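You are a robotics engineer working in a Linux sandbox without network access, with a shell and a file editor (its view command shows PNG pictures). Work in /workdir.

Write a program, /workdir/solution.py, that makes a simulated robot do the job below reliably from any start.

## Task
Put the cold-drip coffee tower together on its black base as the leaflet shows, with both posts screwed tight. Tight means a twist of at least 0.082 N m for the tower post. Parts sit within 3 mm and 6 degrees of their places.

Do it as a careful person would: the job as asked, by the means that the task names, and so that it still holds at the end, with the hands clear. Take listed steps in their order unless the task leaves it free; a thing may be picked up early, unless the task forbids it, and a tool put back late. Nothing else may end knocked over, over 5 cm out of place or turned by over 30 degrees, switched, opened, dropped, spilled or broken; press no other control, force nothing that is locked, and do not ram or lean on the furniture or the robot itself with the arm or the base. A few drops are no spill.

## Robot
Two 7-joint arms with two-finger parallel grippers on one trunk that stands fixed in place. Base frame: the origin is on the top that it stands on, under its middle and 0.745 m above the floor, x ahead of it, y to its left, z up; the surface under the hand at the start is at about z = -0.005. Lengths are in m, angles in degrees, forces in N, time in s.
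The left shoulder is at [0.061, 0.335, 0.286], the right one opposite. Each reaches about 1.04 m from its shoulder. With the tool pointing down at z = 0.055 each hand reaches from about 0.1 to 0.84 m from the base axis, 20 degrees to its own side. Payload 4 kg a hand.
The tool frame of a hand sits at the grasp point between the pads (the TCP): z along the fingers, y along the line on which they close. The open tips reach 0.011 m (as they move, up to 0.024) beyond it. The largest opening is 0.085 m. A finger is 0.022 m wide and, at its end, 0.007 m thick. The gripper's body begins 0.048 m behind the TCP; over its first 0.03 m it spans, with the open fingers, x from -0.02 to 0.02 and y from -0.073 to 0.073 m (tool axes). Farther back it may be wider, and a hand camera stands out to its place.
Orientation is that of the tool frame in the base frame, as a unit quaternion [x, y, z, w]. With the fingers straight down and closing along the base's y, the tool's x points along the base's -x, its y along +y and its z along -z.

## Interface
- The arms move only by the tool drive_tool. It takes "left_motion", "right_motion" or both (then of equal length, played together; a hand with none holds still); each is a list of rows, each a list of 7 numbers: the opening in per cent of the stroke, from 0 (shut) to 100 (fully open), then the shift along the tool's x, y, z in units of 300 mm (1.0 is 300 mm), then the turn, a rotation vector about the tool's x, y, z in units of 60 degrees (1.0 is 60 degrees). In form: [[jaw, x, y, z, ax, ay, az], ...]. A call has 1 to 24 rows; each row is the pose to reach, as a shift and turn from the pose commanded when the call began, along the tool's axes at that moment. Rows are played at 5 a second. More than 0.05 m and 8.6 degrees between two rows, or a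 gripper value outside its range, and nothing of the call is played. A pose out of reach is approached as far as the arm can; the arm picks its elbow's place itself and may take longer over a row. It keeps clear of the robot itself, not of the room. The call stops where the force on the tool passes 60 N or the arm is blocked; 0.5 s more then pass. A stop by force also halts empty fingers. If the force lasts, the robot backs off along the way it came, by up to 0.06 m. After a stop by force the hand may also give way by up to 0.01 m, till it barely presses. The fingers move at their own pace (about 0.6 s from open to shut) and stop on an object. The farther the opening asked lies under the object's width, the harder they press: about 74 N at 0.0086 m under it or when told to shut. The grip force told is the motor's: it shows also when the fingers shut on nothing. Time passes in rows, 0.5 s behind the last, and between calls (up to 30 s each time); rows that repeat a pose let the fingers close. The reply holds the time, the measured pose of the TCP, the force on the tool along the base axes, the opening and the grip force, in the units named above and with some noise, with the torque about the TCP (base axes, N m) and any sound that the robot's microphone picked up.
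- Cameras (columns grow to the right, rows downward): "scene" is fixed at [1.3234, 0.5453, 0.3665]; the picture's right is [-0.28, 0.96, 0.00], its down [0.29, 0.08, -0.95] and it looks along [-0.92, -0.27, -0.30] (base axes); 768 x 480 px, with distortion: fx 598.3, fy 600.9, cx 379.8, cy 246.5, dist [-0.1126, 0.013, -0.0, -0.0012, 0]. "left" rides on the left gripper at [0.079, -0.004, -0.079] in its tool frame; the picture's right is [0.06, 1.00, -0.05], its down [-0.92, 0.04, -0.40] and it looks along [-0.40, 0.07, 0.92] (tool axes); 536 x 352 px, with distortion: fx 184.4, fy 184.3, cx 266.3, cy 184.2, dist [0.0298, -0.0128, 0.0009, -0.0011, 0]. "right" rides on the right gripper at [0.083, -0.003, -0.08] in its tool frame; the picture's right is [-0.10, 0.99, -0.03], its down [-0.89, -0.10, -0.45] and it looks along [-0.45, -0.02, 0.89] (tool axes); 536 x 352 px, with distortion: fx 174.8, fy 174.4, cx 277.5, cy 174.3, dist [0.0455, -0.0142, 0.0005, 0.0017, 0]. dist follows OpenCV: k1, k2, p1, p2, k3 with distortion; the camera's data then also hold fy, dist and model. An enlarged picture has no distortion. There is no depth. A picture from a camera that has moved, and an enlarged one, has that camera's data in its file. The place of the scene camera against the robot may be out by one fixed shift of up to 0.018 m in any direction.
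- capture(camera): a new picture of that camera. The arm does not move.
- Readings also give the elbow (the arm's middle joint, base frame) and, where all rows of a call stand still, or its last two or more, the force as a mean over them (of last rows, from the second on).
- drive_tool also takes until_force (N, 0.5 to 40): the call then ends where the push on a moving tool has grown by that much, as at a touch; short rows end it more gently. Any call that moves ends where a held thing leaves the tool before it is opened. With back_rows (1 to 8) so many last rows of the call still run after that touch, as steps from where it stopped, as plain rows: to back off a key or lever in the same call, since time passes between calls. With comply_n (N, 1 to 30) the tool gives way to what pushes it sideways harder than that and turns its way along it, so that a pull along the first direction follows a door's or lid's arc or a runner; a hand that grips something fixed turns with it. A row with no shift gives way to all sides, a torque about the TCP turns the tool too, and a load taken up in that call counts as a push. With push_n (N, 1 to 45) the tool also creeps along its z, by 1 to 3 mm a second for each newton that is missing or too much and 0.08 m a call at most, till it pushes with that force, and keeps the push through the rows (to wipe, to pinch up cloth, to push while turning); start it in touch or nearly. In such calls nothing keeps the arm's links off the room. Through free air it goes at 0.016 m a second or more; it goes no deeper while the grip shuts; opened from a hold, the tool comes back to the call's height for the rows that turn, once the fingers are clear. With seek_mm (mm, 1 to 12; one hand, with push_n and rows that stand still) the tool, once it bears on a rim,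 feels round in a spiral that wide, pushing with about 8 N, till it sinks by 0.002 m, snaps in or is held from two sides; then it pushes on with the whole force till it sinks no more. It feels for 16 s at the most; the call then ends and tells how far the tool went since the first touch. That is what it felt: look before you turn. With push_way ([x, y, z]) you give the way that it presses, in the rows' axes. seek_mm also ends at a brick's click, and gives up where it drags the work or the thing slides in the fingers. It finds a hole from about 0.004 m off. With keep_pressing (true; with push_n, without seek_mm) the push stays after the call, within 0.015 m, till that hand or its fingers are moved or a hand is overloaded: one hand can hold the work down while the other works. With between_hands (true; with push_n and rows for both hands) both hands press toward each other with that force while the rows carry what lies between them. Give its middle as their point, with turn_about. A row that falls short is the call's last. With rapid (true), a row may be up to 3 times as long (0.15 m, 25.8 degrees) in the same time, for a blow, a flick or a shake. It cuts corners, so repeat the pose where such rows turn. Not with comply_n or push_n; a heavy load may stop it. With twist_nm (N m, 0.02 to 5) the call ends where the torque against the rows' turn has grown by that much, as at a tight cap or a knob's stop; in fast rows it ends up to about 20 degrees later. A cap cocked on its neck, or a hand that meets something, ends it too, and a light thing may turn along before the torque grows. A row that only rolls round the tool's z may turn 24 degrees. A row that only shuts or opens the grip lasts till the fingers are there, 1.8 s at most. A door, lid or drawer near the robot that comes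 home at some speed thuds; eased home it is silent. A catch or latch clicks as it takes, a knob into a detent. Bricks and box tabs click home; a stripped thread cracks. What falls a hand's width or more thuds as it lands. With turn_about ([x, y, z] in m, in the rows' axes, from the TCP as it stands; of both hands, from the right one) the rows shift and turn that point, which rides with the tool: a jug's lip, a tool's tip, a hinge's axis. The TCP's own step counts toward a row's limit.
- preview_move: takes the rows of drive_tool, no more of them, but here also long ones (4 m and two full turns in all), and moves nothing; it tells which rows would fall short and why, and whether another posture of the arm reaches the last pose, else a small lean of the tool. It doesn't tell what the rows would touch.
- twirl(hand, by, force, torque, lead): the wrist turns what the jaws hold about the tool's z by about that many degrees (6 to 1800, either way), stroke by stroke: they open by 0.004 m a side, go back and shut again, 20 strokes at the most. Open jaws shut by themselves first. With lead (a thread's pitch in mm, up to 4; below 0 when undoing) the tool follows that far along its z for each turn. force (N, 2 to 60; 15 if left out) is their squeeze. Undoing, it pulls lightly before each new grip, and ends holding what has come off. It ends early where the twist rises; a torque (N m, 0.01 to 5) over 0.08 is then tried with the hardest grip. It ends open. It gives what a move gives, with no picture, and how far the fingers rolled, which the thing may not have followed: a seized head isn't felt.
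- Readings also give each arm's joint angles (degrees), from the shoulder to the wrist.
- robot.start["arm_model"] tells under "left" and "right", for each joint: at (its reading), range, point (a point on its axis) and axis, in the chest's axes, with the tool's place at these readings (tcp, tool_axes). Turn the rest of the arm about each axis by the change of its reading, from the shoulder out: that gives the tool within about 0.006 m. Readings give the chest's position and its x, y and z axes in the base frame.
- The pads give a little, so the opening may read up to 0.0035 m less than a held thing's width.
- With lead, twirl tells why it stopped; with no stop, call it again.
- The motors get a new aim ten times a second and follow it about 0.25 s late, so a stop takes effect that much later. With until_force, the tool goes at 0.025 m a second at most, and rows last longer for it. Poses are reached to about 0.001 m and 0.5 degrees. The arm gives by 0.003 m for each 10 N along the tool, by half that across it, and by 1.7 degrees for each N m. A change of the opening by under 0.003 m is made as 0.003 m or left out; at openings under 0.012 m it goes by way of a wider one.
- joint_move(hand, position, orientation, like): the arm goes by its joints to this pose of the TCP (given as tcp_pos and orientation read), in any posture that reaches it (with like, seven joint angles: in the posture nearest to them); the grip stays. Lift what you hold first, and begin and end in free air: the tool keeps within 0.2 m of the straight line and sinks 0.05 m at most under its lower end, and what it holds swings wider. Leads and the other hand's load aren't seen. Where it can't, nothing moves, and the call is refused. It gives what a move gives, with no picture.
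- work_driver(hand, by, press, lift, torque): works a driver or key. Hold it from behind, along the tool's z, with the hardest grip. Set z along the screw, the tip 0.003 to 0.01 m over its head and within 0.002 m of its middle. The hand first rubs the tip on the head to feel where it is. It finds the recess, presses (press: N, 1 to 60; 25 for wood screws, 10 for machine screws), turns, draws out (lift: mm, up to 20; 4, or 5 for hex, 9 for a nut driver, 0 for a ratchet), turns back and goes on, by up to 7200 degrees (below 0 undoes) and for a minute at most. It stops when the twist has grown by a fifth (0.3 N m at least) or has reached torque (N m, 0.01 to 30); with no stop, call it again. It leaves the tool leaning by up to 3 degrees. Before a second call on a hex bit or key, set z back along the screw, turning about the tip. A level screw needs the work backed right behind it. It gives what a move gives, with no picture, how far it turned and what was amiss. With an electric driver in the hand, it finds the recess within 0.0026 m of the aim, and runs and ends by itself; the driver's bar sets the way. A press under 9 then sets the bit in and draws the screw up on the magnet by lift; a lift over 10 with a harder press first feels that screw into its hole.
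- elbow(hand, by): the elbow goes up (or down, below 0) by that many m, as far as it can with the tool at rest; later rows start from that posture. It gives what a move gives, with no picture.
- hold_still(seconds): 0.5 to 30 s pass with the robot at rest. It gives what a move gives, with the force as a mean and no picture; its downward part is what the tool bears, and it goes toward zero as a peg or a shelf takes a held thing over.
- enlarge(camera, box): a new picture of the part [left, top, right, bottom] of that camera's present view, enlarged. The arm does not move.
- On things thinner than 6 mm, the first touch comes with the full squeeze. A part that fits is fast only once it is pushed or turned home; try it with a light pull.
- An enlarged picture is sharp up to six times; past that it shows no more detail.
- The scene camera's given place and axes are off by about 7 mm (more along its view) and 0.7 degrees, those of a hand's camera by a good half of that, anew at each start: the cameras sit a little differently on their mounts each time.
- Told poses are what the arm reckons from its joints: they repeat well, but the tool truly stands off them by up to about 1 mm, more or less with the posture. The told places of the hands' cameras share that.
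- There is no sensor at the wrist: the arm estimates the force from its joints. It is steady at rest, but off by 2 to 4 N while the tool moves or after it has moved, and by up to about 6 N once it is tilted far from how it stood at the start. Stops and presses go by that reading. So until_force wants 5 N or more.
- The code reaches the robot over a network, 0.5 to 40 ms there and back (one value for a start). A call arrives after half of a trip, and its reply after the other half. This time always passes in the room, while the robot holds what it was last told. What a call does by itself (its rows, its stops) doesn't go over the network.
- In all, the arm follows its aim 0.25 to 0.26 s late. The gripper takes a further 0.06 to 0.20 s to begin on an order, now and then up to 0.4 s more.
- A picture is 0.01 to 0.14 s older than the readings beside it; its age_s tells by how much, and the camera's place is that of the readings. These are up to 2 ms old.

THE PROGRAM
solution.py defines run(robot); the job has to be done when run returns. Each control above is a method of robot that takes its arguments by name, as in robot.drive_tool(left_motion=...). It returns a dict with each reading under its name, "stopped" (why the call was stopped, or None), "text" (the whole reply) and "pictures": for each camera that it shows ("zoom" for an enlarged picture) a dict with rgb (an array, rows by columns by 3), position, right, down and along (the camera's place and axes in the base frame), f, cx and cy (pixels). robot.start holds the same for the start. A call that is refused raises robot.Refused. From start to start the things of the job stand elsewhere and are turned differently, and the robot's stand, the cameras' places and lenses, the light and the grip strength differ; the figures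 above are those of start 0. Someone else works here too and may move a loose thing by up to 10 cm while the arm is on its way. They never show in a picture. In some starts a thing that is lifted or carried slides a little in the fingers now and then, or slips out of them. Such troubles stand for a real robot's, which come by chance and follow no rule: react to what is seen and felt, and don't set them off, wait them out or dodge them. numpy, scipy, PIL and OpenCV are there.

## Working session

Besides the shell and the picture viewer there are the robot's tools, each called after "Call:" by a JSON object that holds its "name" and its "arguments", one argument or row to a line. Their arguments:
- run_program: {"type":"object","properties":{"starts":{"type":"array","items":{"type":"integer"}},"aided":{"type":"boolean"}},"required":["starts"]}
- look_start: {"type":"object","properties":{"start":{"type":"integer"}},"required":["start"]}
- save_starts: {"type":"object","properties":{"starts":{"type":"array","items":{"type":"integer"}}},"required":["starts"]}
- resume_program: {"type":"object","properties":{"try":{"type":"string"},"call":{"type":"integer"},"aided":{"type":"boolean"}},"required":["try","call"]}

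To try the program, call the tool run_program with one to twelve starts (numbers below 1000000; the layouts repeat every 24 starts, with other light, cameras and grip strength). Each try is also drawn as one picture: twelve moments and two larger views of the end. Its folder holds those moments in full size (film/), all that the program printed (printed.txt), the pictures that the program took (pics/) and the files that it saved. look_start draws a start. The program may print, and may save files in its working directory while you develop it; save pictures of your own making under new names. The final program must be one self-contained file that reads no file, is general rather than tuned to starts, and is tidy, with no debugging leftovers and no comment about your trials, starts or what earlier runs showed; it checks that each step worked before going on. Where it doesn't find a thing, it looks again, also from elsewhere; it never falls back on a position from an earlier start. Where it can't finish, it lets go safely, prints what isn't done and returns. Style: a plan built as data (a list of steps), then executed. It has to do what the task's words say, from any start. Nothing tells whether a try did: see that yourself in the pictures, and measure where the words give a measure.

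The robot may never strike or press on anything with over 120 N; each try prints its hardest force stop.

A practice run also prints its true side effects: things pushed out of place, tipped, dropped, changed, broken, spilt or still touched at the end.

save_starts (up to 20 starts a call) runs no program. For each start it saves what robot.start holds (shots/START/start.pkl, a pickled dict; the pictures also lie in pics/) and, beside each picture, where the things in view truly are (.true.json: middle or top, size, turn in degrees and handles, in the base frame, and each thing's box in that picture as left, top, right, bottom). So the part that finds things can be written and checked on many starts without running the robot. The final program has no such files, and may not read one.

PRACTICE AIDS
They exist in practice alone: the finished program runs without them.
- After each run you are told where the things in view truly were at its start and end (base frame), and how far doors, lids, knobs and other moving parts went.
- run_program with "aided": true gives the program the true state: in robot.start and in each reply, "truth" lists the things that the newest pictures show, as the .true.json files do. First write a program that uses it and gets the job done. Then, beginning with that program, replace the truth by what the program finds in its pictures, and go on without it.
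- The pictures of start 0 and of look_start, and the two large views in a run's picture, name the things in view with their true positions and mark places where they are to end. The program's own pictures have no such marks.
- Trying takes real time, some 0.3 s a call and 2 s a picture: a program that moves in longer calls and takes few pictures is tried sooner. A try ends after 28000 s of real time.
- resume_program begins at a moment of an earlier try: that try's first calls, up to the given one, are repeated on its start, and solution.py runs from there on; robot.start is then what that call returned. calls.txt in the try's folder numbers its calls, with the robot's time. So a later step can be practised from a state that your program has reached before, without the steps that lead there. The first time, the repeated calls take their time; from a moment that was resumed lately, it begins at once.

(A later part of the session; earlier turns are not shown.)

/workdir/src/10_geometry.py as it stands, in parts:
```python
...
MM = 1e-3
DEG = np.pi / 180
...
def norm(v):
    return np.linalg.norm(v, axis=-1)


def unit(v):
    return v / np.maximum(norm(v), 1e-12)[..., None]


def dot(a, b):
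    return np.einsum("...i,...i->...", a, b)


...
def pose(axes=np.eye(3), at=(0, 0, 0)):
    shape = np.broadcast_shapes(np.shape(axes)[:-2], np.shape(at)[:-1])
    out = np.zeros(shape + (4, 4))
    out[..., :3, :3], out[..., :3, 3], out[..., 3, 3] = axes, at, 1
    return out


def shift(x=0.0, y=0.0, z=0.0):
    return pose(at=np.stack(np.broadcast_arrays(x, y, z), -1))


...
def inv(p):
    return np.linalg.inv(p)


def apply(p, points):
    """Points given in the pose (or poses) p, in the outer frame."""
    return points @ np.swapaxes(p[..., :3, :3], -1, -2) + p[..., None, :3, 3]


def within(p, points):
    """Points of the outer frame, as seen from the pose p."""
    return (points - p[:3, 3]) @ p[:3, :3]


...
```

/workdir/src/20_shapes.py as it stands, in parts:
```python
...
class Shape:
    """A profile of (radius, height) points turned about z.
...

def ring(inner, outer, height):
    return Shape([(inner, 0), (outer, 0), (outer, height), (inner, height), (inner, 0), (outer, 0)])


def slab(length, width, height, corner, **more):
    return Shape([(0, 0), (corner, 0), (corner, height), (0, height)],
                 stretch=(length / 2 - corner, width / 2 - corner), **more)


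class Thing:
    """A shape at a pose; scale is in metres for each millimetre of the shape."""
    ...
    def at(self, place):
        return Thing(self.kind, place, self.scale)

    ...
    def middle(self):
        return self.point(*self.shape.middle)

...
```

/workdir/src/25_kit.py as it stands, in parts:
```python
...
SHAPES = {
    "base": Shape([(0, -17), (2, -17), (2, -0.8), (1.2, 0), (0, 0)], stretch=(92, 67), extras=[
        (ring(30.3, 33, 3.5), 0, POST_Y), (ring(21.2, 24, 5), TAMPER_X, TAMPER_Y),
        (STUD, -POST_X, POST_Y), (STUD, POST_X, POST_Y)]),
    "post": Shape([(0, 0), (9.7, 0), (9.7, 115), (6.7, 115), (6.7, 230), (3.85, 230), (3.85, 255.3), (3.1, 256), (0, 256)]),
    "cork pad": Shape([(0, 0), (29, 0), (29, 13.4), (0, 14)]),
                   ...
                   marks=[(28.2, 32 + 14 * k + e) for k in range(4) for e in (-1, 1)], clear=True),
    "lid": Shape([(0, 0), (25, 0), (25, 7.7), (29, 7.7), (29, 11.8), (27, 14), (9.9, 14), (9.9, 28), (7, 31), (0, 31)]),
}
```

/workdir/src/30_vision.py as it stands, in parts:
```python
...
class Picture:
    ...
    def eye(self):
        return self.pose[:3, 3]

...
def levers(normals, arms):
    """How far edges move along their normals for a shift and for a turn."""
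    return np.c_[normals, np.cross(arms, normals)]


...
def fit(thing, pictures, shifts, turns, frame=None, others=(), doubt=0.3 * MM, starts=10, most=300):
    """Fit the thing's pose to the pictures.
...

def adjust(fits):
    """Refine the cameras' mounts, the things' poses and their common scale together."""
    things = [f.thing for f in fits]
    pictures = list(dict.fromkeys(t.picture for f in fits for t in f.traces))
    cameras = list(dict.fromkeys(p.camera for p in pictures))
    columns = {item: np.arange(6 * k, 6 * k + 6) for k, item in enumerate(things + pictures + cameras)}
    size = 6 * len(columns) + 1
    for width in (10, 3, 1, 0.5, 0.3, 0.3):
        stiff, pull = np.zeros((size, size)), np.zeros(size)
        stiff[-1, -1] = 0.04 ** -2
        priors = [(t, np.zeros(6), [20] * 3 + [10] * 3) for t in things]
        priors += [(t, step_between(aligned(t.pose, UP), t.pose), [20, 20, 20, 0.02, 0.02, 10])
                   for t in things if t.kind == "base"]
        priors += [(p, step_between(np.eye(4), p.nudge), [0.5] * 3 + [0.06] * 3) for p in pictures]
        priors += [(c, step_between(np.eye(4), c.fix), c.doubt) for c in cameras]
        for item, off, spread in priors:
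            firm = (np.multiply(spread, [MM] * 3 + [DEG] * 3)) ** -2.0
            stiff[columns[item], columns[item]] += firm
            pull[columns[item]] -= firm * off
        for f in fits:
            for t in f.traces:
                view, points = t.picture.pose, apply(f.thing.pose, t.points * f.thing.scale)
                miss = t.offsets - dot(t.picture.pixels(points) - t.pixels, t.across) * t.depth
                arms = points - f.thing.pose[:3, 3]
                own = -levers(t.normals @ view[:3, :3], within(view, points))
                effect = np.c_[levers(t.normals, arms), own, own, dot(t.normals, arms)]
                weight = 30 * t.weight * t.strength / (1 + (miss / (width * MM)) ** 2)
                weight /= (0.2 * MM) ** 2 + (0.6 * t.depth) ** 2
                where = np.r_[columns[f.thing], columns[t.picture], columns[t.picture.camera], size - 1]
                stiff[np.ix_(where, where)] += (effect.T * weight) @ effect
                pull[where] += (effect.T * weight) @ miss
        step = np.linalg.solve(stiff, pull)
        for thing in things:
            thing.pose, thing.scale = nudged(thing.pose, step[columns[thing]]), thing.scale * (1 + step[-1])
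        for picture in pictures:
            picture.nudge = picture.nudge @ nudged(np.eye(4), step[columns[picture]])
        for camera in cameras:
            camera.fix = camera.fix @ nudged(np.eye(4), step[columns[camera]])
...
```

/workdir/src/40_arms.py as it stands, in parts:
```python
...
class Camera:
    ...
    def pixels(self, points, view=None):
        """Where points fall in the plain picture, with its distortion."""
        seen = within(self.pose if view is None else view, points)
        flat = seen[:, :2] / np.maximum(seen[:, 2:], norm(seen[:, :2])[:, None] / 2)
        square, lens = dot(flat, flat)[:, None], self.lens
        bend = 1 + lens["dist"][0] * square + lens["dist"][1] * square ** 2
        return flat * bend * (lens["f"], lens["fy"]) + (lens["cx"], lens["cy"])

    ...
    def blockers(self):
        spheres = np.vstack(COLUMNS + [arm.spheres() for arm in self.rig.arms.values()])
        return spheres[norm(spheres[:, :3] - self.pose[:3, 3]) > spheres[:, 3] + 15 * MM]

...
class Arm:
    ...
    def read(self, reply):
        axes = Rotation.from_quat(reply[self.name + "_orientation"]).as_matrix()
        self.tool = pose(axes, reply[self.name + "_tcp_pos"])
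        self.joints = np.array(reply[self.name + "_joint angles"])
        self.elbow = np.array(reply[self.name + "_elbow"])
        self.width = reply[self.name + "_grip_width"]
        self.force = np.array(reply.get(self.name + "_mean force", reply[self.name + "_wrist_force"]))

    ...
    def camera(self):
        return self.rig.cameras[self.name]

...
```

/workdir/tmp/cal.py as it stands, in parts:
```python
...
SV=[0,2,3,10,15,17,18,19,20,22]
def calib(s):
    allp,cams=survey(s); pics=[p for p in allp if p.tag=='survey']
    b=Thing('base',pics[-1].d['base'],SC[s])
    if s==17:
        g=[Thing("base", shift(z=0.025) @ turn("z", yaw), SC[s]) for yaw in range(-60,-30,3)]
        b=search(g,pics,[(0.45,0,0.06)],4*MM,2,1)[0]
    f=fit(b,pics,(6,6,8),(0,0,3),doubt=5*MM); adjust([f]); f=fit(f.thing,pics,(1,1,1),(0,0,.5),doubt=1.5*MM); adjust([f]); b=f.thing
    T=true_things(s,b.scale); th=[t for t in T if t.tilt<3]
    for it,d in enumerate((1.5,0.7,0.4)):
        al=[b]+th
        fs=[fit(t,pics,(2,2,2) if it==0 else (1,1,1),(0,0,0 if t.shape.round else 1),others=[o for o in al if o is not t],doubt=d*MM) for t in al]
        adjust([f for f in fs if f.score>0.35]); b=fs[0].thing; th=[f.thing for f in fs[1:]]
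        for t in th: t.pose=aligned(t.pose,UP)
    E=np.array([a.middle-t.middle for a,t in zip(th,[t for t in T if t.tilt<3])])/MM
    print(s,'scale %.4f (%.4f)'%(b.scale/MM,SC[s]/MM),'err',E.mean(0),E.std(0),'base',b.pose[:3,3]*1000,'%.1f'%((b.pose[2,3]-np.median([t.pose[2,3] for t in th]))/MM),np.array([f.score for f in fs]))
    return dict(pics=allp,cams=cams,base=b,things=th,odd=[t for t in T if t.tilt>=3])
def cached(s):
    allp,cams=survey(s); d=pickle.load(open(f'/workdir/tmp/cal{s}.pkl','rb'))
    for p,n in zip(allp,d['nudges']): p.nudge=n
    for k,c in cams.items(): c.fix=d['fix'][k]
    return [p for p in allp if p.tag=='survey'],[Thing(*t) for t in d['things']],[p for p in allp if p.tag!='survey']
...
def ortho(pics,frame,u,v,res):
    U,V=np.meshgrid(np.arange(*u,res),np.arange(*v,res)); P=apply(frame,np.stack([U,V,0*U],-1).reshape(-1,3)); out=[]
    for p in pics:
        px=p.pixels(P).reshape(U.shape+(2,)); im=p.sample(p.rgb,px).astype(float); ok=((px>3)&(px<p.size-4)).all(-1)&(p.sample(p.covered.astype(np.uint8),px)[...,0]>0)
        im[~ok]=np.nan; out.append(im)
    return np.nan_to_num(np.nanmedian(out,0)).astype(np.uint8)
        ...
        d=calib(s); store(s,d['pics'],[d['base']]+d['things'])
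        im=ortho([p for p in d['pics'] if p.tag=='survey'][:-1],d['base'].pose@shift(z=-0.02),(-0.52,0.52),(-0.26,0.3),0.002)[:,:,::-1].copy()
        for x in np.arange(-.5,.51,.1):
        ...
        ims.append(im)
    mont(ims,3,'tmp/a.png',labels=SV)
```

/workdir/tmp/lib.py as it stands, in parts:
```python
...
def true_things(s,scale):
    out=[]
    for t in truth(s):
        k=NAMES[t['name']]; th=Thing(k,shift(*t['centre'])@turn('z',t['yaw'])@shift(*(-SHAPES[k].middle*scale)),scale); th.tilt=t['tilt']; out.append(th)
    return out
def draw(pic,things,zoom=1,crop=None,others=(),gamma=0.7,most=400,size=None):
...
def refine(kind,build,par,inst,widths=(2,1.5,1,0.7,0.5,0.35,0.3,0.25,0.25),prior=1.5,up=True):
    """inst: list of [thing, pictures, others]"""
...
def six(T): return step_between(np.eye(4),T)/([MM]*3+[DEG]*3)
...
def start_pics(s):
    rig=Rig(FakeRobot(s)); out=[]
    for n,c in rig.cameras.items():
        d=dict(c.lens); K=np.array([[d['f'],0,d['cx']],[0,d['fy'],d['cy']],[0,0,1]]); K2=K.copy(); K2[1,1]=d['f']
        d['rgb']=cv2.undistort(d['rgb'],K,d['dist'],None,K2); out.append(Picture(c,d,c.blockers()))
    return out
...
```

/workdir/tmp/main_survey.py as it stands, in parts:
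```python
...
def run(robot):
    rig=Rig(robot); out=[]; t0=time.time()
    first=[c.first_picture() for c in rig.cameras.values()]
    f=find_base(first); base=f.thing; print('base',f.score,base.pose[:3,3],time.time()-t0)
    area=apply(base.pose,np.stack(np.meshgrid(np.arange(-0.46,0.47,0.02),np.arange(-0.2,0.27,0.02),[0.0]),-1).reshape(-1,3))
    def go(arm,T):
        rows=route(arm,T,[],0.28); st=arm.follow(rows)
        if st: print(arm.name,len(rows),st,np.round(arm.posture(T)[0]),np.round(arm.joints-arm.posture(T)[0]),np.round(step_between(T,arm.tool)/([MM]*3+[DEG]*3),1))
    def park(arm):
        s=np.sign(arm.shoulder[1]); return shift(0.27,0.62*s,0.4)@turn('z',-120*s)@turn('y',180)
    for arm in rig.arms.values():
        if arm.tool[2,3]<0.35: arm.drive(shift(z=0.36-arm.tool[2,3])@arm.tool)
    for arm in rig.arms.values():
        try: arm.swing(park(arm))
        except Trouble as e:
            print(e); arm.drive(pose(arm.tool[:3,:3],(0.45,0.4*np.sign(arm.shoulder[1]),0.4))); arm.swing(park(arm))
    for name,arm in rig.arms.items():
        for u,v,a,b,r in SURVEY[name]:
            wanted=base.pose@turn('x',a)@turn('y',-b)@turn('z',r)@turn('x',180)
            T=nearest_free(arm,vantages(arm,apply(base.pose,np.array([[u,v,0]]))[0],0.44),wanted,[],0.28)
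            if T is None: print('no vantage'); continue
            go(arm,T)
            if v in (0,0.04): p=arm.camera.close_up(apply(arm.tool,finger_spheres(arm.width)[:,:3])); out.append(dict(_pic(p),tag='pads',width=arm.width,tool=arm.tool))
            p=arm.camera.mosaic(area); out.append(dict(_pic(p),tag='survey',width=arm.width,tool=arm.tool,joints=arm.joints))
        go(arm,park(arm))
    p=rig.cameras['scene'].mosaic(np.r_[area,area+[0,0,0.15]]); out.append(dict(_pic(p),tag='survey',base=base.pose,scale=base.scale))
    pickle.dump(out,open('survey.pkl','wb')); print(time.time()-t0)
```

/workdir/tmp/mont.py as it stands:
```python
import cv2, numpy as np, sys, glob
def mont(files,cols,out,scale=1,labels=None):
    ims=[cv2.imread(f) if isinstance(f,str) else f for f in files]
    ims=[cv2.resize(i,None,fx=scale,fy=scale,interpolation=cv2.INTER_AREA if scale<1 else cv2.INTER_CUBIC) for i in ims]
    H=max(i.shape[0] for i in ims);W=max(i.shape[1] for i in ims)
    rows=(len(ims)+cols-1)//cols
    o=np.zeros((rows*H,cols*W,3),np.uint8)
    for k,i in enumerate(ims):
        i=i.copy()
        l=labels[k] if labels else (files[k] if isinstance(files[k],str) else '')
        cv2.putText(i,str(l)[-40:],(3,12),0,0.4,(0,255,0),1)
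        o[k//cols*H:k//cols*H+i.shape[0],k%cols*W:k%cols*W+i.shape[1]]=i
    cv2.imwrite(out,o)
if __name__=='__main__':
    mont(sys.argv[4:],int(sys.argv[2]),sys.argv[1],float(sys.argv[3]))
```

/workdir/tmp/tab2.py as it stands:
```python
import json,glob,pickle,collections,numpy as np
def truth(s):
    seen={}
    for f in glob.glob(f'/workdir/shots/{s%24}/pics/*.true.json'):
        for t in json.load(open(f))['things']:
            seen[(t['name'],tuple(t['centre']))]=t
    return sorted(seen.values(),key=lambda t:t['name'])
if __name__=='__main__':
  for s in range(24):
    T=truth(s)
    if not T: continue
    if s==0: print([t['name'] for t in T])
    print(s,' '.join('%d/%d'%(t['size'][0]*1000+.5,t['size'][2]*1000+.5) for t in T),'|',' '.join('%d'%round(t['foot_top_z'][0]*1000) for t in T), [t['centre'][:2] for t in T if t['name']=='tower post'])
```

View /workdir/tmp/a.png

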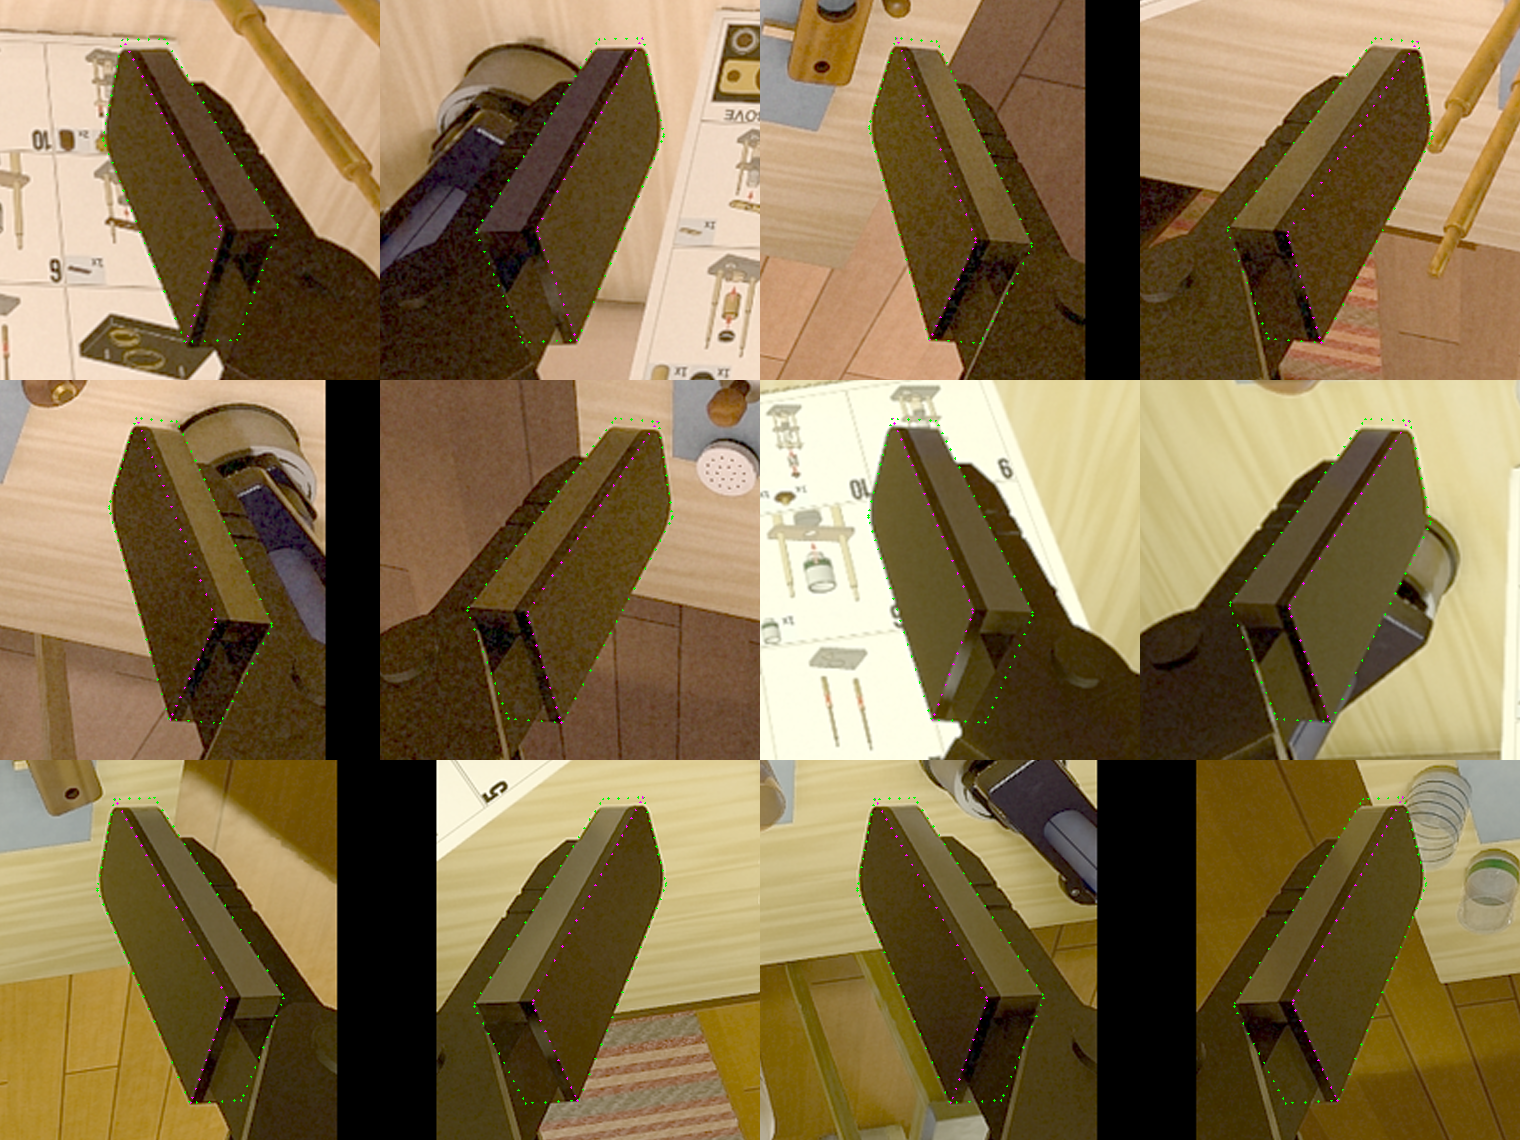

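```bash
cd /workdir && python - <<'E'
p='/workdir/src/20_shapes.py'; s=open(p).read()
s=s.replace('''def ring(inner''','''class Wires:
    """Straight edges that always show, mirrored in y."""

    def __init__(self, lines):
        lines = np.concatenate([lines, np.multiply(lines, (1, -1, 1))])
        runs = [np.linspace(a, b, 3 + round(norm(b - a) / 1.5))[1:-1] for a, b in lines]
        self.points = np.vstack(runs)
        self.tangents = unit(np.vstack([np.gradient(run, axis=0) for run in runs]))
        self.middle, self.extent = np.zeros(3), norm(self.points).max()

    def outline(self, eye, most):
        return self.points, self.tangents, np.ones(len(self.points))


def ring(inner''')
open(p,'w').write(s)
E
cat > tmp/t.py <<'E'
from cal import *
def build(g,r,t,xn,xf,zb,zt,c):
    return Wires([[(xn,g,zb),(xn,g,zt-3)],[(xn,g+r,zb),(xn,g+r,zt-3)],[(xn,g+t,zb),(xn,g+t,zt-3)],[(xf,g,zb),(xf,g,zt-3)],
      [(-8,g,zt),(8,g,zt)],[(xf,g,zb),(xn,g,zb)],[(xn,g,zb),(xn,g+t,zb)],[(xn-c,g,zt-c),(xn-c,g+t,zt-c)]])
x0=np.array([42.55,1.2,7.1,11.01,-11.01,-26.5,11,0.9]); x=x0.copy()
data=[]
for s in SV:
    pics,th,pp=cached(s); T=[t for t in true_things(s,th[0].scale) if t.tilt<3]
    ez=np.mean([a.middle[2]-t.middle[2] for a,t in zip(th[1:],T)])
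    for c in {p.camera for p in pp}: c.fix=inv(c.mount)@shift(z=ez)@c.mount@c.fix
    for p in pp:
        if np.allclose((p.d['tool']@p.d['mount']),p.told,atol=2e-3): p.blockers=p.blockers[:0]; data.append((s,p))
from scipy.spatial import cKDTree
for it in range(6):
    SHAPES['pads']=sh=build(*x); D=np.array([(build(*(x+1e-6*e)).points-sh.points)/1e-6 for e in np.eye(8)]); tree=cKDTree(sh.points)
    n=8+6*len(data); H=np.zeros((n,n)); g=np.zeros(n); H[range(8),range(8)]=1; g[:8]=x0-x; res=[]
    for k,(s,p) in enumerate(data):
        t=Thing('pads',p.told@inv(p.camera.mount),MM); f=fit(t,[p],(1.5,1.5,1.5),(.1,.1,.2),doubt=0.02*MM,starts=20); tr=f.traces[0]
        P=apply(t.pose,tr.points*MM); miss=tr.offsets-dot(p.pixels(P)-tr.pixels,tr.across)*tr.depth
        J=np.c_[np.einsum('pni,ni->np',D[:,tree.query(tr.points)[1]],tr.normals@t.pose[:3,:3])*MM,levers(tr.normals,P-t.pose[:3,3])]
        ii=np.r_[0:8,8+6*k:14+6*k]; w=tr.strength**2*30*tr.weight/(0.15*MM)**2
        H[np.ix_(ii,ii)]+=(J.T*w)@J; g[ii]+=(J.T*w)@miss; H[ii[8:],ii[8:]]+=np.r_[[.5*MM]*3,[.1*DEG]*3]**-2.
        res.append(np.r_[six(inv(t.pose)@f.thing.pose),f.score])
        if it==5: print(s,p.camera.name,p.d['width'],res[-1])
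    x+=np.linalg.solve(H,g)[:8]; print(x,np.mean(res,0),np.std(res,0))
E
python tmp/t.py | awk 'NR<=5 || NR%2==0 || NR>43'
```

```text
[ 42.85   1.51   6.74  10.72 -11.19 -26.56  10.92   0.81] [ 0.25  0.27 -0.49 -0.    0.    0.01  0.68] [0.23 0.2  0.55 0.01 0.01 0.04 0.02]
[ 42.86   1.53   6.67  10.7  -11.19 -26.55  10.9    0.85] [-0.04  0.28  0.   -0.   -0.    0.01  0.81] [0.21 0.21 0.54 0.01 0.   0.04 0.03]
[ 42.86   1.53   6.66  10.7  -11.18 -26.55  10.9    0.94] [-0.01  0.27 -0.   -0.   -0.    0.01  0.81] [0.22 0.21 0.54 0.01 0.   0.04 0.03]
[ 42.87   1.53   6.66  10.69 -11.19 -26.54  10.91   1.11] [-0.02  0.27 -0.02  0.   -0.01  0.01  0.81] [0.21 0.21 0.54 0.01 0.01 0.04 0.03]
[ 42.87   1.53   6.65  10.69 -11.2  -26.54  10.9    1.33] [-0.04  0.28 -0.05 -0.   -0.01  0.01  0.82] [0.21 0.21 0.54 0.02 0.01 0.04 0.03]
0 left 0.0851 [ 0.03  0.26 -0.05  0.01 -0.01 -0.    0.87]
0 left 0.0851 [ 0.04  0.26 -0.03  0.01 -0.01 -0.04  0.84]
0 right 0.0851 [ 0.17  0.29  0.56 -0.01 -0.01  0.01  0.82]
0 right 0.0851 [ 0.11  0.28  0.59 -0.   -0.    0.02  0.86]
2 left 0.0851 [-0.31  0.35 -1.18  0.02 -0.01 -0.03  0.86]
2 right 0.0851 [ 0.32  0.33  0.74  0.   -0.01 -0.    0.83]
3 right 0.0851 [ 0.02  0.31  0.39 -0.01 -0.01  0.01  0.84]
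10 left 0.0851 [-0.32  0.29  0.08  0.01 -0.   -0.03  0.87]
10 right 0.0851 [ 0.07  0.23  0.08 -0.01 -0.01  0.01  0.82]
15 left 0.0851 [-0.2   0.38 -0.49  0.    0.01  0.01  0.8 ]
15 left 0.0851 [-0.16  0.32 -0.53  0.01  0.01 -0.    0.84]
15 right 0.0851 [ 0.21  0.03 -1.03 -0.02 -0.01  0.09  0.84]
15 right 0.0851 [ 0.2  -0.02 -1.08 -0.05 -0.    0.09  0.83]
17 right 0.0853 [ 0.1   0.03  0.35  0.   -0.01  0.02  0.82]
18 left 0.085 [ 0.21  0.63  0.53  0.02 -0.   -0.1   0.86]
18 right 0.085 [ 0.23 -0.02  0.02 -0.01  0.   -0.    0.81]
19 right 0.0853 [-0.16  0.72  0.01 -0.01 -0.    0.05  0.83]
20 left 0.0853 [-0.13  0.29 -0.58  0.03 -0.02 -0.08  0.81]
20 right 0.0853 [-0.06  0.1   0.02  0.02 -0.01 -0.06  0.78]
22 right 0.0851 [-0.54  0.52  0.1  -0.01 -0.01  0.06  0.83]
22 right 0.0851 [-0.56  0.52  0.12 -0.02 -0.    0.05  0.79]
[ 42.87   1.53   6.65  10.69 -11.19 -26.54  10.91   1.39] [-0.01  0.28 -0.01 -0.   -0.    0.01  0.83] [0.21 0.21 0.54 0.02 0.01 0.04 0.03]
```

```bash
cd /workdir && python - <<'E'
p='/workdir/src/30_vision.py'; s=open(p).read()
s=s.replace('''def adjust(fits):
    """Refine the cameras' mounts, the things' poses and their common scale together."""
''','''def adjust(fits, anchors):
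    """Refine the cameras' mounts, the things' poses and their common scale together.

    anchors are fits of the fingers, which tie each camera to its hand.
    """
''')
s=s.replace('''    cameras = list(dict.fromkeys(p.camera for p in pictures))''','''    cameras = list(dict.fromkeys(t.picture.camera for f in fits + anchors for t in f.traces))''')
s=s.replace('''        for f in fits:
            for t in f.traces:
                view''','''        for k, f in enumerate(fits + anchors):
            for t in f.traces:
                view''')
s=s.replace('''                effect = np.c_[levers(t.normals, arms), own, own, dot(t.normals, arms)]
''','''                effect, where = own, columns[t.picture.camera]
                if k < len(fits):
                    effect = np.c_[effect, levers(t.normals, arms), own, dot(t.normals, arms)]
                    where = np.r_[where, columns[f.thing], columns[t.picture], size - 1]
''')
s=s.replace('''                where = np.r_[columns[f.thing], columns[t.picture], columns[t.picture.camera], size - 1]
''','')
open(p,'w').write(s)
p='/workdir/src/25_kit.py'; s=open(p).read()
s=s.replace('''(7, 31), (0, 31)]),
''','''(7, 31), (0, 31)]),
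    "mat": slab(856, 337, 8, 1),
    "stand": ring(11, 16.5, 40),
    "sleeve": ring(17, 23, 35),
    "small sleeve": ring(11, 20, 35),
    "stick": slab(12, 80, 12, 0.5),
    "pads": Wires([[(10.7, y, -26.5), (10.7, y, 8)] for y in (42.87, 44.4, 49.52)]
                  + [[(-11.2, 42.87, -26.5), (-11.2, 42.87, 8)], [(-8, 42.87, 10.9), (8, 42.87, 10.9)],
                     [(-11.2, 42.87, -26.54), (10.7, 42.87, -26.54)], [(10.7, 42.87, -26.54), (10.7, 49.52, -26.54)],
                     [(9.3, 42.87, 9.5), (9.3, 49.52, 9.5)]]),
''')
open(p,'w').write(s)
p='/workdir/tmp/cal.py'; s=open(p).read()
s=s.replace("    f=fit(b,pics,(6,6,8)","""    A=[]
    for p in allp:
        if p.tag=='pads' and np.allclose((p.d['tool']@p.d['mount']),p.told,atol=2e-3) and p.camera not in [a.traces[0].picture.camera for a in A]:
            p.blockers=p.blockers[:0]; t=Thing('pads',p.told@inv(p.camera.mount)@shift(y=0.28*MM),MM); f=fit(t,[p],(3,3,3),(.4,.4,.4),doubt=0.02*MM,starts=40); A.append(f._replace(thing=t))
            if f.score<0.7: print('PAD',f.score)
    f=fit(b,pics,(6,6,8)""").replace("adjust([f])","adjust([f],A)").replace("if f.score>0.35])","if f.score>0.35],A)").replace(",np.array([f.score for f in fs]))",",'%.3f'%np.mean([f.score for f in fs]))")
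s=s.replace("        im=ortho(","        continue\n        im=ortho(").replace("    mont(ims,3,'tmp/a.png',labels=SV)","")
open(p,'w').write(s)
E
python tmp/cal.py; rm -f tmp/a.png; cat > tmp/t.py <<'E'
from cal import *
FX=[('mat',0,29.5,-28.3),('stand',205,-85,-20.3),('stand',305,-85,-20.3),('small sleeve',-257,-62,-20.3),('sleeve',-345,45,-20.3),('stick',231,40,-20.3),('stick',315,40,-20.3),('stick',231,155,-20.3),('stick',315,155,-20.3)]
pics,th,_=cached(18); b=th[0]
F=[Thing(k,b.pose@shift(*np.multiply(x,b.scale)),b.scale) for k,*x in FX]
ims=[]
for i,ps in ((1,(4,8)),(3,(7,8)),(4,(7,8)),(5,(2,8)),(8,(4,8))):
    for k in ps: ims.append(draw(pics[k],F,crop=F[i],size=300,others=th))
mont(ims,5,'tmp/a.png')
E
python tmp/t.py
```

```text
0 scale 0.9576 (0.9568) err [-0.35  0.02  0.08] [0.63 0.51 0.78] base [544.56 212.31  22.79] 19.6 0.615
2 scale 0.9733 (0.9683) err [-0.    1.2  -0.55] [0.44 0.7  0.55] base [448.67 -57.39  28.08] 19.7 0.605
3 scale 0.9515 (0.9492) err [ 0.1  -0.05  0.1 ] [0.29 0.28 0.46] base [448.36 -63.    26.62] 19.1 0.682
10 scale 0.9416 (0.9381) err [-0.22 -0.05 -0.1 ] [0.4  0.48 0.57] base [453.74  12.06  17.53] 19.0 0.626
15 scale 1.0015 (1.0000) err [ 0.06 -0.09 -0.58] [0.64 0.69 0.79] base [458.85 -10.02  22.03] 21.0 0.613
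17 scale 0.9752 (0.9741) err [0.37 0.64 0.08] [0.73 0.53 1.08] base [464.05 -15.53  24.09] 19.7 0.574
18 scale 0.9263 (0.9254) err [-0.77  0.13  0.36] [0.3  0.34 0.52] base [476.61 -42.6   20.29] 19.1 0.609
PAD 0.5938607401057057
19 scale 0.9912 (0.9883) err [-0.26  0.5   0.4 ] [0.46 0.41 0.48] base [446.87 -62.19  29.5 ] 20.5 0.663
20 scale 0.9847 (0.9818) err [ 0.13 -1.2  -0.63] [0.56 0.44 0.75] base [449.33 -63.16  18.79] 19.8 0.623
PAD 0.5734894340973248
22 scale 0.9550 (0.9534) err [ 0.27 -0.02 -0.  ] [0.37 0.41 0.35] base [445.9   -5.22  20.01] 19.7 0.620
```

View /workdir/tmp/a.png

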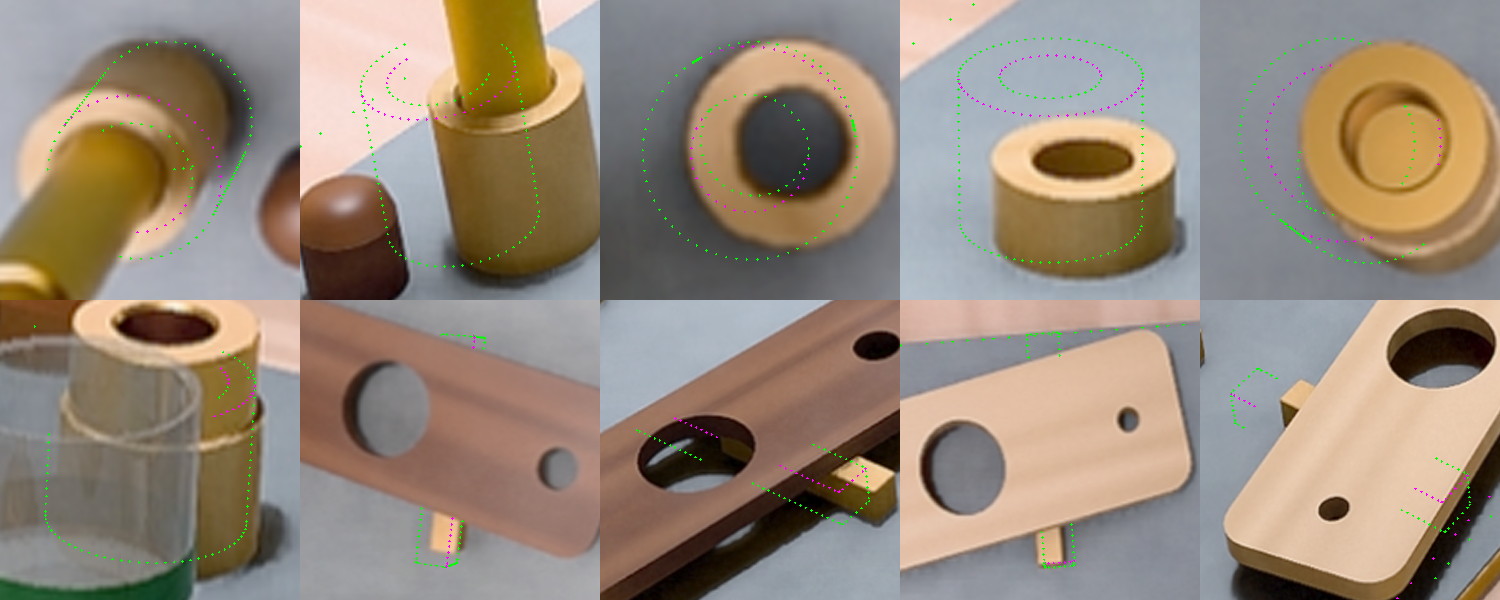

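```bash
cd /workdir && python - <<'E'
p='/workdir/tmp/cal.py'; s=open(p).read()
s=s.replace("    A=[]\n","    A=[]; f=fit(b,pics,(6,6,8),(0,0,3),doubt=5*MM); adjust([f],A); f=fit(f.thing,pics,(1,1,1),(0,0,.5),doubt=1.5*MM); adjust([f],A); b=f.thing\n")
s=s.replace("f=fit(t,[p],(3,3,3),(.4,.4,.4),doubt=0.02*MM,starts=40)","f=max((fit(t.at(t.pose@shift(z=z*MM)),[p],(1,1,1.5),(.1,.1,.2),doubt=0.02*MM,starts=20) for z in (-3,0,3)),key=lambda f:f.score)")
s=s.replace("    f=fit(b,pics,(6,6,8),(0,0,3),doubt=5*MM); adjust([f],A); f=fit(f.thing","    f=fit(b")
open(p,'w').write(s)
E
python tmp/cal.py | grep -c PAD; cat > tmp/t.py <<'E'
from cal import *
SHAPES['small sleeve']=ring(11,20,19); SHAPES['stick']=slab(10,72,12,0.5); SHAPES['stand']=ring(10.5,18,40);SHAPES['sleeve']=ring(16.5,23,33)
FX=[('mat',0,29.5,-28.3),('stand',200,-85,-20.3),('stand',300,-85,-20.3),('small sleeve',-250,-62,-20.3),('sleeve',-335,45,-20.3),('stick',231,40,-20.3),('stick',315,40,-20.3),('stick',231,150,-20.3),('stick',315,150,-20.3)]
R=[];inst={}
for s in SV:
    pics,th,_=cached(s); b=th[0]; row=[]
    for k,*x in FX:
        t=Thing(k,b.pose@shift(*np.multiply(x,b.scale)),b.scale)
        f=fit(t,pics,(4,4,0.5),(0,0,0),others=th); row.append(np.r_[within(b.pose,f.thing.pose[:3,3])/b.scale,f.score]); inst.setdefault(k,[]).append([f.thing,pics,th])
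    R.append(row)
R=np.array(R)
for (k,*_),m,d in zip(FX,np.median(R,0),R.std(0)): print(k,m,d)
for k,p in(('stand',(10.5,18,40)),('small sleeve',(11,20,19)),('sleeve',(16.5,23,33))):
    refine(k,ring,dict(zip(('inner','outer','height'),p)),inst[k][:6])
refine('stick',lambda l,w,h:slab(l,w,h,.5),dict(l=10,w=72,h=12),inst['stick'][:12],widths=(2,1,.7,.5,.3))
refine('mat',lambda l,w,h:slab(l,w,h,.5),dict(l=856,w=337,h=8),inst['mat'][:6],widths=(3,2,1,.5,.3),prior=5)
E
time python tmp/t.py
```

```text
0
mat [ -0.11  29.86 -27.41   0.69] [0.28 0.12 0.23 0.02]
stand [200.36 -83.89 -20.32   0.45] [0.6  1.21 0.39 0.03]
stand [293.23 -84.75 -20.38   0.4 ] [2.64 1.36 0.59 0.06]
small sleeve [-249.71  -59.99  -20.38    0.73] [0.16 0.12 0.22 0.1 ]
sleeve [-329.68   44.91  -20.37    0.73] [0.26 0.14 0.3  0.06]
stick [227.7   38.65 -20.44   0.58] [0.25 3.98 0.66 0.14]
stick [311.51  38.64 -20.46   0.57] [0.33 2.44 0.38 0.18]
stick [227.67 151.61 -20.49   0.37] [0.64 2.81 0.31 0.17]
stick [311.33 151.26 -20.33   0.54] [0.32 4.69 0.48 0.2 ]
stand score 0.61 42 inner=10.82, outer=16.79, height=39.36
small sleeve score 0.68 37 inner=11.23, outer=19.84, height=19.01
sleeve score 0.69 36 inner=16.65, outer=22.84, height=33.01
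stick score 0.58 83 l=9.81, w=71.11, h=11.16
mat score 0.71 53 l=856.91, w=338.18, h=8.39
real	0m18.360s
user	0m17.242s
sys	0m1.167s
```

```bash
cd /workdir && cat > tmp/models.py <<'E'
from lib import *
def stud(sr,sh): return Shape([(0,0),(sr,0),(sr,sh-1),(sr-0.9,sh),(0,sh)])
M={
'base':(lambda a,b,t,c,py,px,r1,r2,h1,tx,ty,r3,r4,h2,sr,sh:Shape([(0,-t),(2,-t),(2,-c),(2-c,0),(0,0)],stretch=(a-2,b-2),extras=[(ring(r1,r2,h1),0,py),(ring(r3,r4,h2),tx,ty),(stud(sr,sh),-px,py),(stud(sr,sh),px,py)]),
  dict(a=94,b=69,t=19,c=0.8,py=-25,px=66,r1=30.3,r2=33,h1=3.5,tx=-60,ty=40,r3=21.2,r4=24,h2=5,sr=2.9,sh=14)),
'post':(lambda r1,z1,r2,z2,r3,c,h:Shape([(0,0),(r1,0),(r1,z1),(r2,z1),(r2,z2),(r3,z2),(r3,h-c),(r3-c,h),(0,h)]),dict(r1=9.7,z1=115,r2=6.7,z2=230,r3=3.85,c=.7,h=256)),
'cork pad':(lambda r,h,c:Shape([(0,0),(r,0),(r,h-c),(r-c,h),(0,h)]),dict(r=29,h=14,c=.6)),
'tamper':(lambda r1,z1,r2,z2,r3,z3,z4,r4,h:Shape([(0,0),(r1,0),(r1,z1),(r2,z1),(r2,z2),(r3,z3),(r3,z4),(r4,h),(0,h)]),dict(r1=20,z1=7,r2=7.9,z2=29,r3=14,z3=35,z4=49,r4=9,h=55.5)),
'carafe':(lambda r,h,ri,b:Shape([(0,0),(r,0),(r,h),(ri,h),(ri,b),(0,b)],clear=True),dict(r=27,h=68,ri=24.4,b=4)),
'funnel':(lambda r0,r1,z1,r2,h,r3,z2:Shape([(r0,0),(r1,0),(r1,z1),(r2,z1),(r2,h),(r3,h),(r0,z2),(r0,0)]),dict(r0=5,r1=23.5,z1=8,r2=28,h=20,r3=24,z2=3.5)),
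'dark shelf':(lambda l,w,h,c,x,r1,r2:slab(l,w,h,c,bores=[(-x,r1),(0,r2),(x,r1)]),dict(l=172,w=56,h=8,c=10.5,x=66,r1=7,r2=16.5)),
'pale shelf':(lambda l,w,h,c,x,r1,r2:slab(l,w,h,c,bores=[(-x,r1),(0,r2),(x,r1)]),dict(l=172,w=56,h=8,c=10.5,x=66,r1=4.2,r2=16.5)),
'cup':(lambda r1,z1,r2,h,ri,b,rb,b1,b2:Shape([(0,0),(r1,0),(r1,z1),(r2,z1),(r2,h),(ri,h),(ri,b),(0,b)],marks=[(rb,b1),(rb,b2)],clear=True),dict(r1=16,z1=15,r2=27,h=66,ri=25,b=18,rb=27.4,b1=19,b2=31)),
'basket':(lambda r1,z1,r2,h,ri,b:Shape([(0,0),(r1,0),(r1,z1),(r2,z1),(r2,h),(ri,h),(ri-1,b),(0,b)]),dict(r1=23.6,z1=40,r2=28,h=52,ri=23,b=2)),
'spreader':(lambda r1,z1,r2,c,h:Shape([(0,0),(r1,0),(r1,z1),(r2,z1),(r2,h-c),(r2-c,h),(0,h)]),dict(r1=22,z1=7,r2=27,c=.6,h=18)),
'valve':(lambda r0,r1,z1,r2,z2,r3,z3,r4,r5,r6,z6,z7,h:Shape([(0,0),(r0,0),(r1,z1),(r2,z1),(r2,z2),(r3,z2),(r3,z3),(r4,z3),(r4,h),(r5,h),(r6,z6),(r6,z7),(0,z7)]),dict(r0=1.8,r1=4.2,z1=11,r2=9,z2=21,r3=16,z3=29,r4=21,r5=12.3,r6=11,z6=48.5,z7=34,h=50)),
'knob':(lambda r,z1,r2,z2,r3,h:Shape([(0,0),(r,0),(r,z1),(r2,z2),(r3,h),(0,h)]),dict(r=11,z1=18.5,r2=9.4,z2=24,r3=5.9,h=27)),
'flask':(lambda r1,z1,r2,ri,b,rb,b1,db,e,h:Shape([(0,0),(r1,0),(r1,z1),(r2,z1),(r2,h),(ri,h),(ri,b),(0,b)],marks=[(rb,b1+db*k+s*e) for k in range(4) for s in(-1,1)],clear=True),dict(r1=10.3,z1=17,r2=28,ri=25.8,b=20,rb=28.2,b1=32,db=14,e=1,h=85)),
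'lid':(lambda r1,z1,r2,z2,r3,z3,r4,z4,r5,h:Shape([(0,0),(r1,0),(r1,z1),(r2,z1),(r2,z2),(r3,z3),(r4,z3),(r4,z4),(r5,h),(0,h)]),dict(r1=25,z1=7.7,r2=29,z2=11.8,r3=27,z3=14,r4=9.9,z4=28,r5=7,h=31)),
}
E
cat > tmp/t2.py <<'E'
from cal import *
from models import M
inst={}
for s in SV:
    pics,th,_=cached(s)
    for t in th: inst.setdefault(t.kind,[]).append([t,pics,[o for o in th if o is not t and norm(o.middle-t.middle)<0.25]])
for k,(b,p) in M.items(): refine(k,b,p,inst[k][:8],widths=(1,0.7,0.5,0.35,0.3,0.25))
E
time python tmp/t2.py
```

```text
base score 0.62 70 a=93.87, b=69.19, t=19.85, c=0.37, py=-24.98, px=65.80, r1=30.61, r2=32.73, h1=3.88, tx=-59.94, ty=39.99, r3=21.51, r4=23.85, h2=5.70, sr=2.59, sh=14.35
post score 0.58 56 r1=9.45, z1=116.19, r2=6.59, z2=230.73, r3=3.88, c=0.95, h=256.85
cork pad score 0.70 56 r=28.77, h=12.06, c=-0.04
tamper score 0.60 61 r1=19.95, z1=7.93, r2=7.55, z2=29.50, r3=13.82, z3=35.96, z4=49.41, r4=9.08, h=55.99
carafe score 0.53 56 r=26.83, h=66.61, ri=24.29, b=3.10
funnel score 0.62 67 r0=4.68, r1=24.49, z1=9.05, r2=27.85, h=21.17, r3=23.74, z2=4.55
dark shelf score 0.66 63 l=171.78, w=55.98, h=7.83, c=10.53, x=65.95, r1=6.95, r2=16.64
pale shelf score 0.69 62 l=171.99, w=56.06, h=7.98, c=10.63, x=65.82, r1=4.00, r2=16.40
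cup score 0.45 52 r1=15.94, z1=14.42, r2=26.94, h=64.96, ri=25.46, b=16.48, rb=27.09, b1=18.77, b2=30.50
basket score 0.64 64 r1=23.42, z1=37.63, r2=27.93, h=49.64, ri=22.92, b=0.35
spreader score 0.73 49 r1=20.08, z1=9.45, r2=26.89, c=-0.05, h=18.61
valve score 0.59 47 r0=1.95, r1=6.68, z1=10.30, r2=8.42, z2=22.26, r3=15.74, z3=29.07, r4=20.66, r5=11.34, r6=11.14, z6=47.99, z7=31.90, h=49.12
knob score 0.63 65 r=10.78, z1=17.29, r2=9.98, z2=22.10, r3=5.90, h=26.61
flask score 0.48 50 r1=10.57, z1=16.22, r2=27.98, ri=25.58, b=19.64, rb=28.17, b1=31.32, db=13.97, e=1.55, h=84.06
lid score 0.55 60 r1=23.17, z1=8.64, r2=28.93, z2=11.68, r3=27.18, z3=14.95, r4=9.70, z4=27.83, r5=7.04, h=31.38
real	0m32.159s
user	0m31.515s
sys	0m0.660s
```

```bash
cd /workdir && cat > src/25_kit.py <<'E'
POST_X, POST_Y = 66.0, -25.0
TAMPER_X, TAMPER_Y = -60.0, 40.0
MAT_Z, TABLE_Z = -20.0, -28.0
STUD = Shape([(0, 0), (2.7, 0), (2.7, 13.3), (1.8, 14.3), (0, 14.3)])
SHAPES = {
    "base": Shape([(0, MAT_Z), (2, MAT_Z), (2, -0.4), (1.6, 0), (0, 0)], stretch=(92, 67.2),
                  extras=[(ring(30.5, 32.8, 4), 0, POST_Y), (ring(21.5, 23.9, 5.8), TAMPER_X, TAMPER_Y),
                          (STUD, -POST_X, POST_Y), (STUD, POST_X, POST_Y)]),
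    "post": Shape([(0, 0), (9.5, 0), (9.5, 115), (6.6, 115), (6.6, 230), (3.85, 230), (3.85, 255.2),
                   (3, 256), (0, 256)]),
    "cork pad": Shape([(0, 0), (27, 0), (28.9, 1.8), (28.9, 14), (0, 14)]),
    "tamper": Shape([(0, 0), (20, 0), (20, 8), (7.6, 8), (7.6, 29.5), (13.9, 36), (13.9, 49.4), (9, 56), (0, 56)]),
    "carafe": Shape([(0, 0), (26, 0), (26.9, 1.2), (26.9, 68), (24.4, 68), (24.4, 4), (0, 4)], clear=True),
    "funnel": Shape([(4.8, 0), (23.8, 0), (23.8, 8), (27.9, 8), (27.9, 20), (23.8, 20), (4.8, 3.4), (4.8, 0)]),
    "dark shelf": slab(172, 56, 8, 10.5, bores=[(-POST_X, 7), (0, 16.6), (POST_X, 7)]),
    "cup": Shape([(0, 0), (16, 0), (16, 15.3), (27, 15.3), (27, 66), (25, 66), (25, 17.7), (0, 17.7)],
                 marks=[(27.2, 19.5), (27.2, 31.4)], clear=True),
    "basket": Shape([(0, 0), (22, 0), (23.5, 2), (23.5, 40), (28, 40), (28, 52), (23, 52), (22, 2.5), (0, 2.5)]),
    "spreader": Shape([(0, 0), (22, 0), (22, 8), (26.9, 8), (26.9, 18), (0, 18)]),
    "pale shelf": slab(172, 56, 8, 10.5, bores=[(-POST_X, 4.1), (0, 16.5), (POST_X, 4.1)]),
    "valve": Shape([(0, 0), (1.8, 0), (4.2, 11), (9, 11), (9, 21), (15.9, 21), (15.9, 29.5), (20.8, 29.5),
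                    (20.8, 50), (11.3, 50), (11.1, 33.5), (0, 33.5)]),
    "knob": Shape([(0, 0), (10.9, 0), (10.9, 17.7), (10, 22.5), (5.9, 27), (0, 27)]),
    "flask": Shape([(0, 0), (10.5, 0), (10.5, 17), (28, 17), (28, 85), (25.7, 85), (25.7, 20.3), (0, 20.3)],
                   marks=[(28.2, 32.2 + 14 * k + edge) for k in range(4) for edge in (-1.2, 1.2)], clear=True),
    "lid": Shape([(0, 0), (25, 0), (25, 8), (29, 8), (29, 11.5), (27.1, 14.3), (9.8, 14.3), (9.8, 27.7),
                  (7, 31), (0, 31)]),
    "mat": slab(857, 338, 8, 0.5),
    "stand": ring(10.8, 16.8, 39.4),
    "sleeve": ring(16.6, 22.9, 33),
    "collar": ring(11.2, 19.9, 19),
    "stick": slab(10, 71, 11.5, 0.5),
    "pads": Wires([[(10.7, y, -26.5), (10.7, y, 8)] for y in (42.87, 44.4, 49.52)]
                  + [[(-11.2, 42.87, -26.5), (-11.2, 42.87, 8)], [(-8, 42.87, 10.9), (8, 42.87, 10.9)],
                     [(-11.2, 42.87, -26.54), (10.7, 42.87, -26.54)], [(9.3, 42.87, 9.5), (9.3, 49.52, 9.5)],
                     [(10.7, 42.87, -26.54), (10.7, 49.52, -26.54)]]),
}
HOLDERS = [("mat", 0, 30, TABLE_Z), ("stand", 200, -85, MAT_Z), ("stand", 290, -85, MAT_Z),
           ("collar", -250, -60, MAT_Z), ("sleeve", -330, 45, MAT_Z),
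           ("stick", 228, 40, MAT_Z), ("stick", 312, 40, MAT_Z), ("stick", 228, 150, MAT_Z), ("stick", 312, 150, MAT_Z)]


E
python tmp/cal.py; rm -f tmp/a.png; cat > tmp/t.py <<'E'
from cal import *
R=[];ims=[]
for s in SV:
    pics,th,_=cached(s); b=th[0]
    t=Thing('stand',b.pose@shift(*np.multiply((290,-85,-20),b.scale)),b.scale)
    f=fit(t,pics,(4,4,0.5),(0,0,0),others=th); R.append(np.r_[within(b.pose,f.thing.pose[:3,3])/b.scale,f.score])
    if s in (0,18,22,3):
        p=start_pics(s)[2]; ims.append(draw(p,[],gamma=0.8)[60:440,:520])
print(np.median(R,0)); mont(ims,2,'tmp/a.png',scale=1.3)
E
python tmp/t.py
```

```text
0 scale 0.9579 (0.9568) err [-0.38  0.04 -0.13] [0.51 0.38 0.6 ] base [544.53 212.32  22.58] 19.3 0.633
2 scale 0.9730 (0.9683) err [-0.06  1.23 -0.67] [0.53 0.5  0.47] base [448.67 -57.47  27.49] 19.5 0.649
3 scale 0.9515 (0.9492) err [ 0.09 -0.05  0.06] [0.27 0.29 0.49] base [448.41 -62.95  26.15] 18.7 0.705
10 scale 0.9416 (0.9381) err [-0.26 -0.   -0.13] [0.41 0.44 0.57] base [453.77  12.07  17.03] 18.6 0.641
15 scale 1.0012 (1.0000) err [ 0.07  0.01 -0.52] [0.58 0.53 0.84] base [458.81  -9.96  21.47] 20.2 0.631
PAD 0.47911761928716906
17 scale 0.9736 (0.9741) err [ 0.46  0.6  -0.46] [0.98 1.06 1.21] base [464.51 -15.97  23.51] 19.6 0.585
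18 scale 0.9271 (0.9254) err [-0.76  0.04  0.22] [0.34 0.41 0.51] base [476.64 -42.63  19.  ] 18.2 0.688
19 scale 0.9941 (0.9883) err [-0.27  0.46  0.13] [0.53 0.34 0.64] base [446.79 -62.16  28.12] 19.4 0.648
20 scale 0.9845 (0.9818) err [ 0.1  -1.18 -0.78] [0.61 0.39 0.82] base [449.3  -63.15  18.41] 20.0 0.653
22 scale 0.9542 (0.9534) err [0.22 0.01 0.59] [0.42 0.49 0.61] base [445.91  -5.23  20.07] 19.2 0.641
[289.51 -84.8  -19.68   0.7 ]
```

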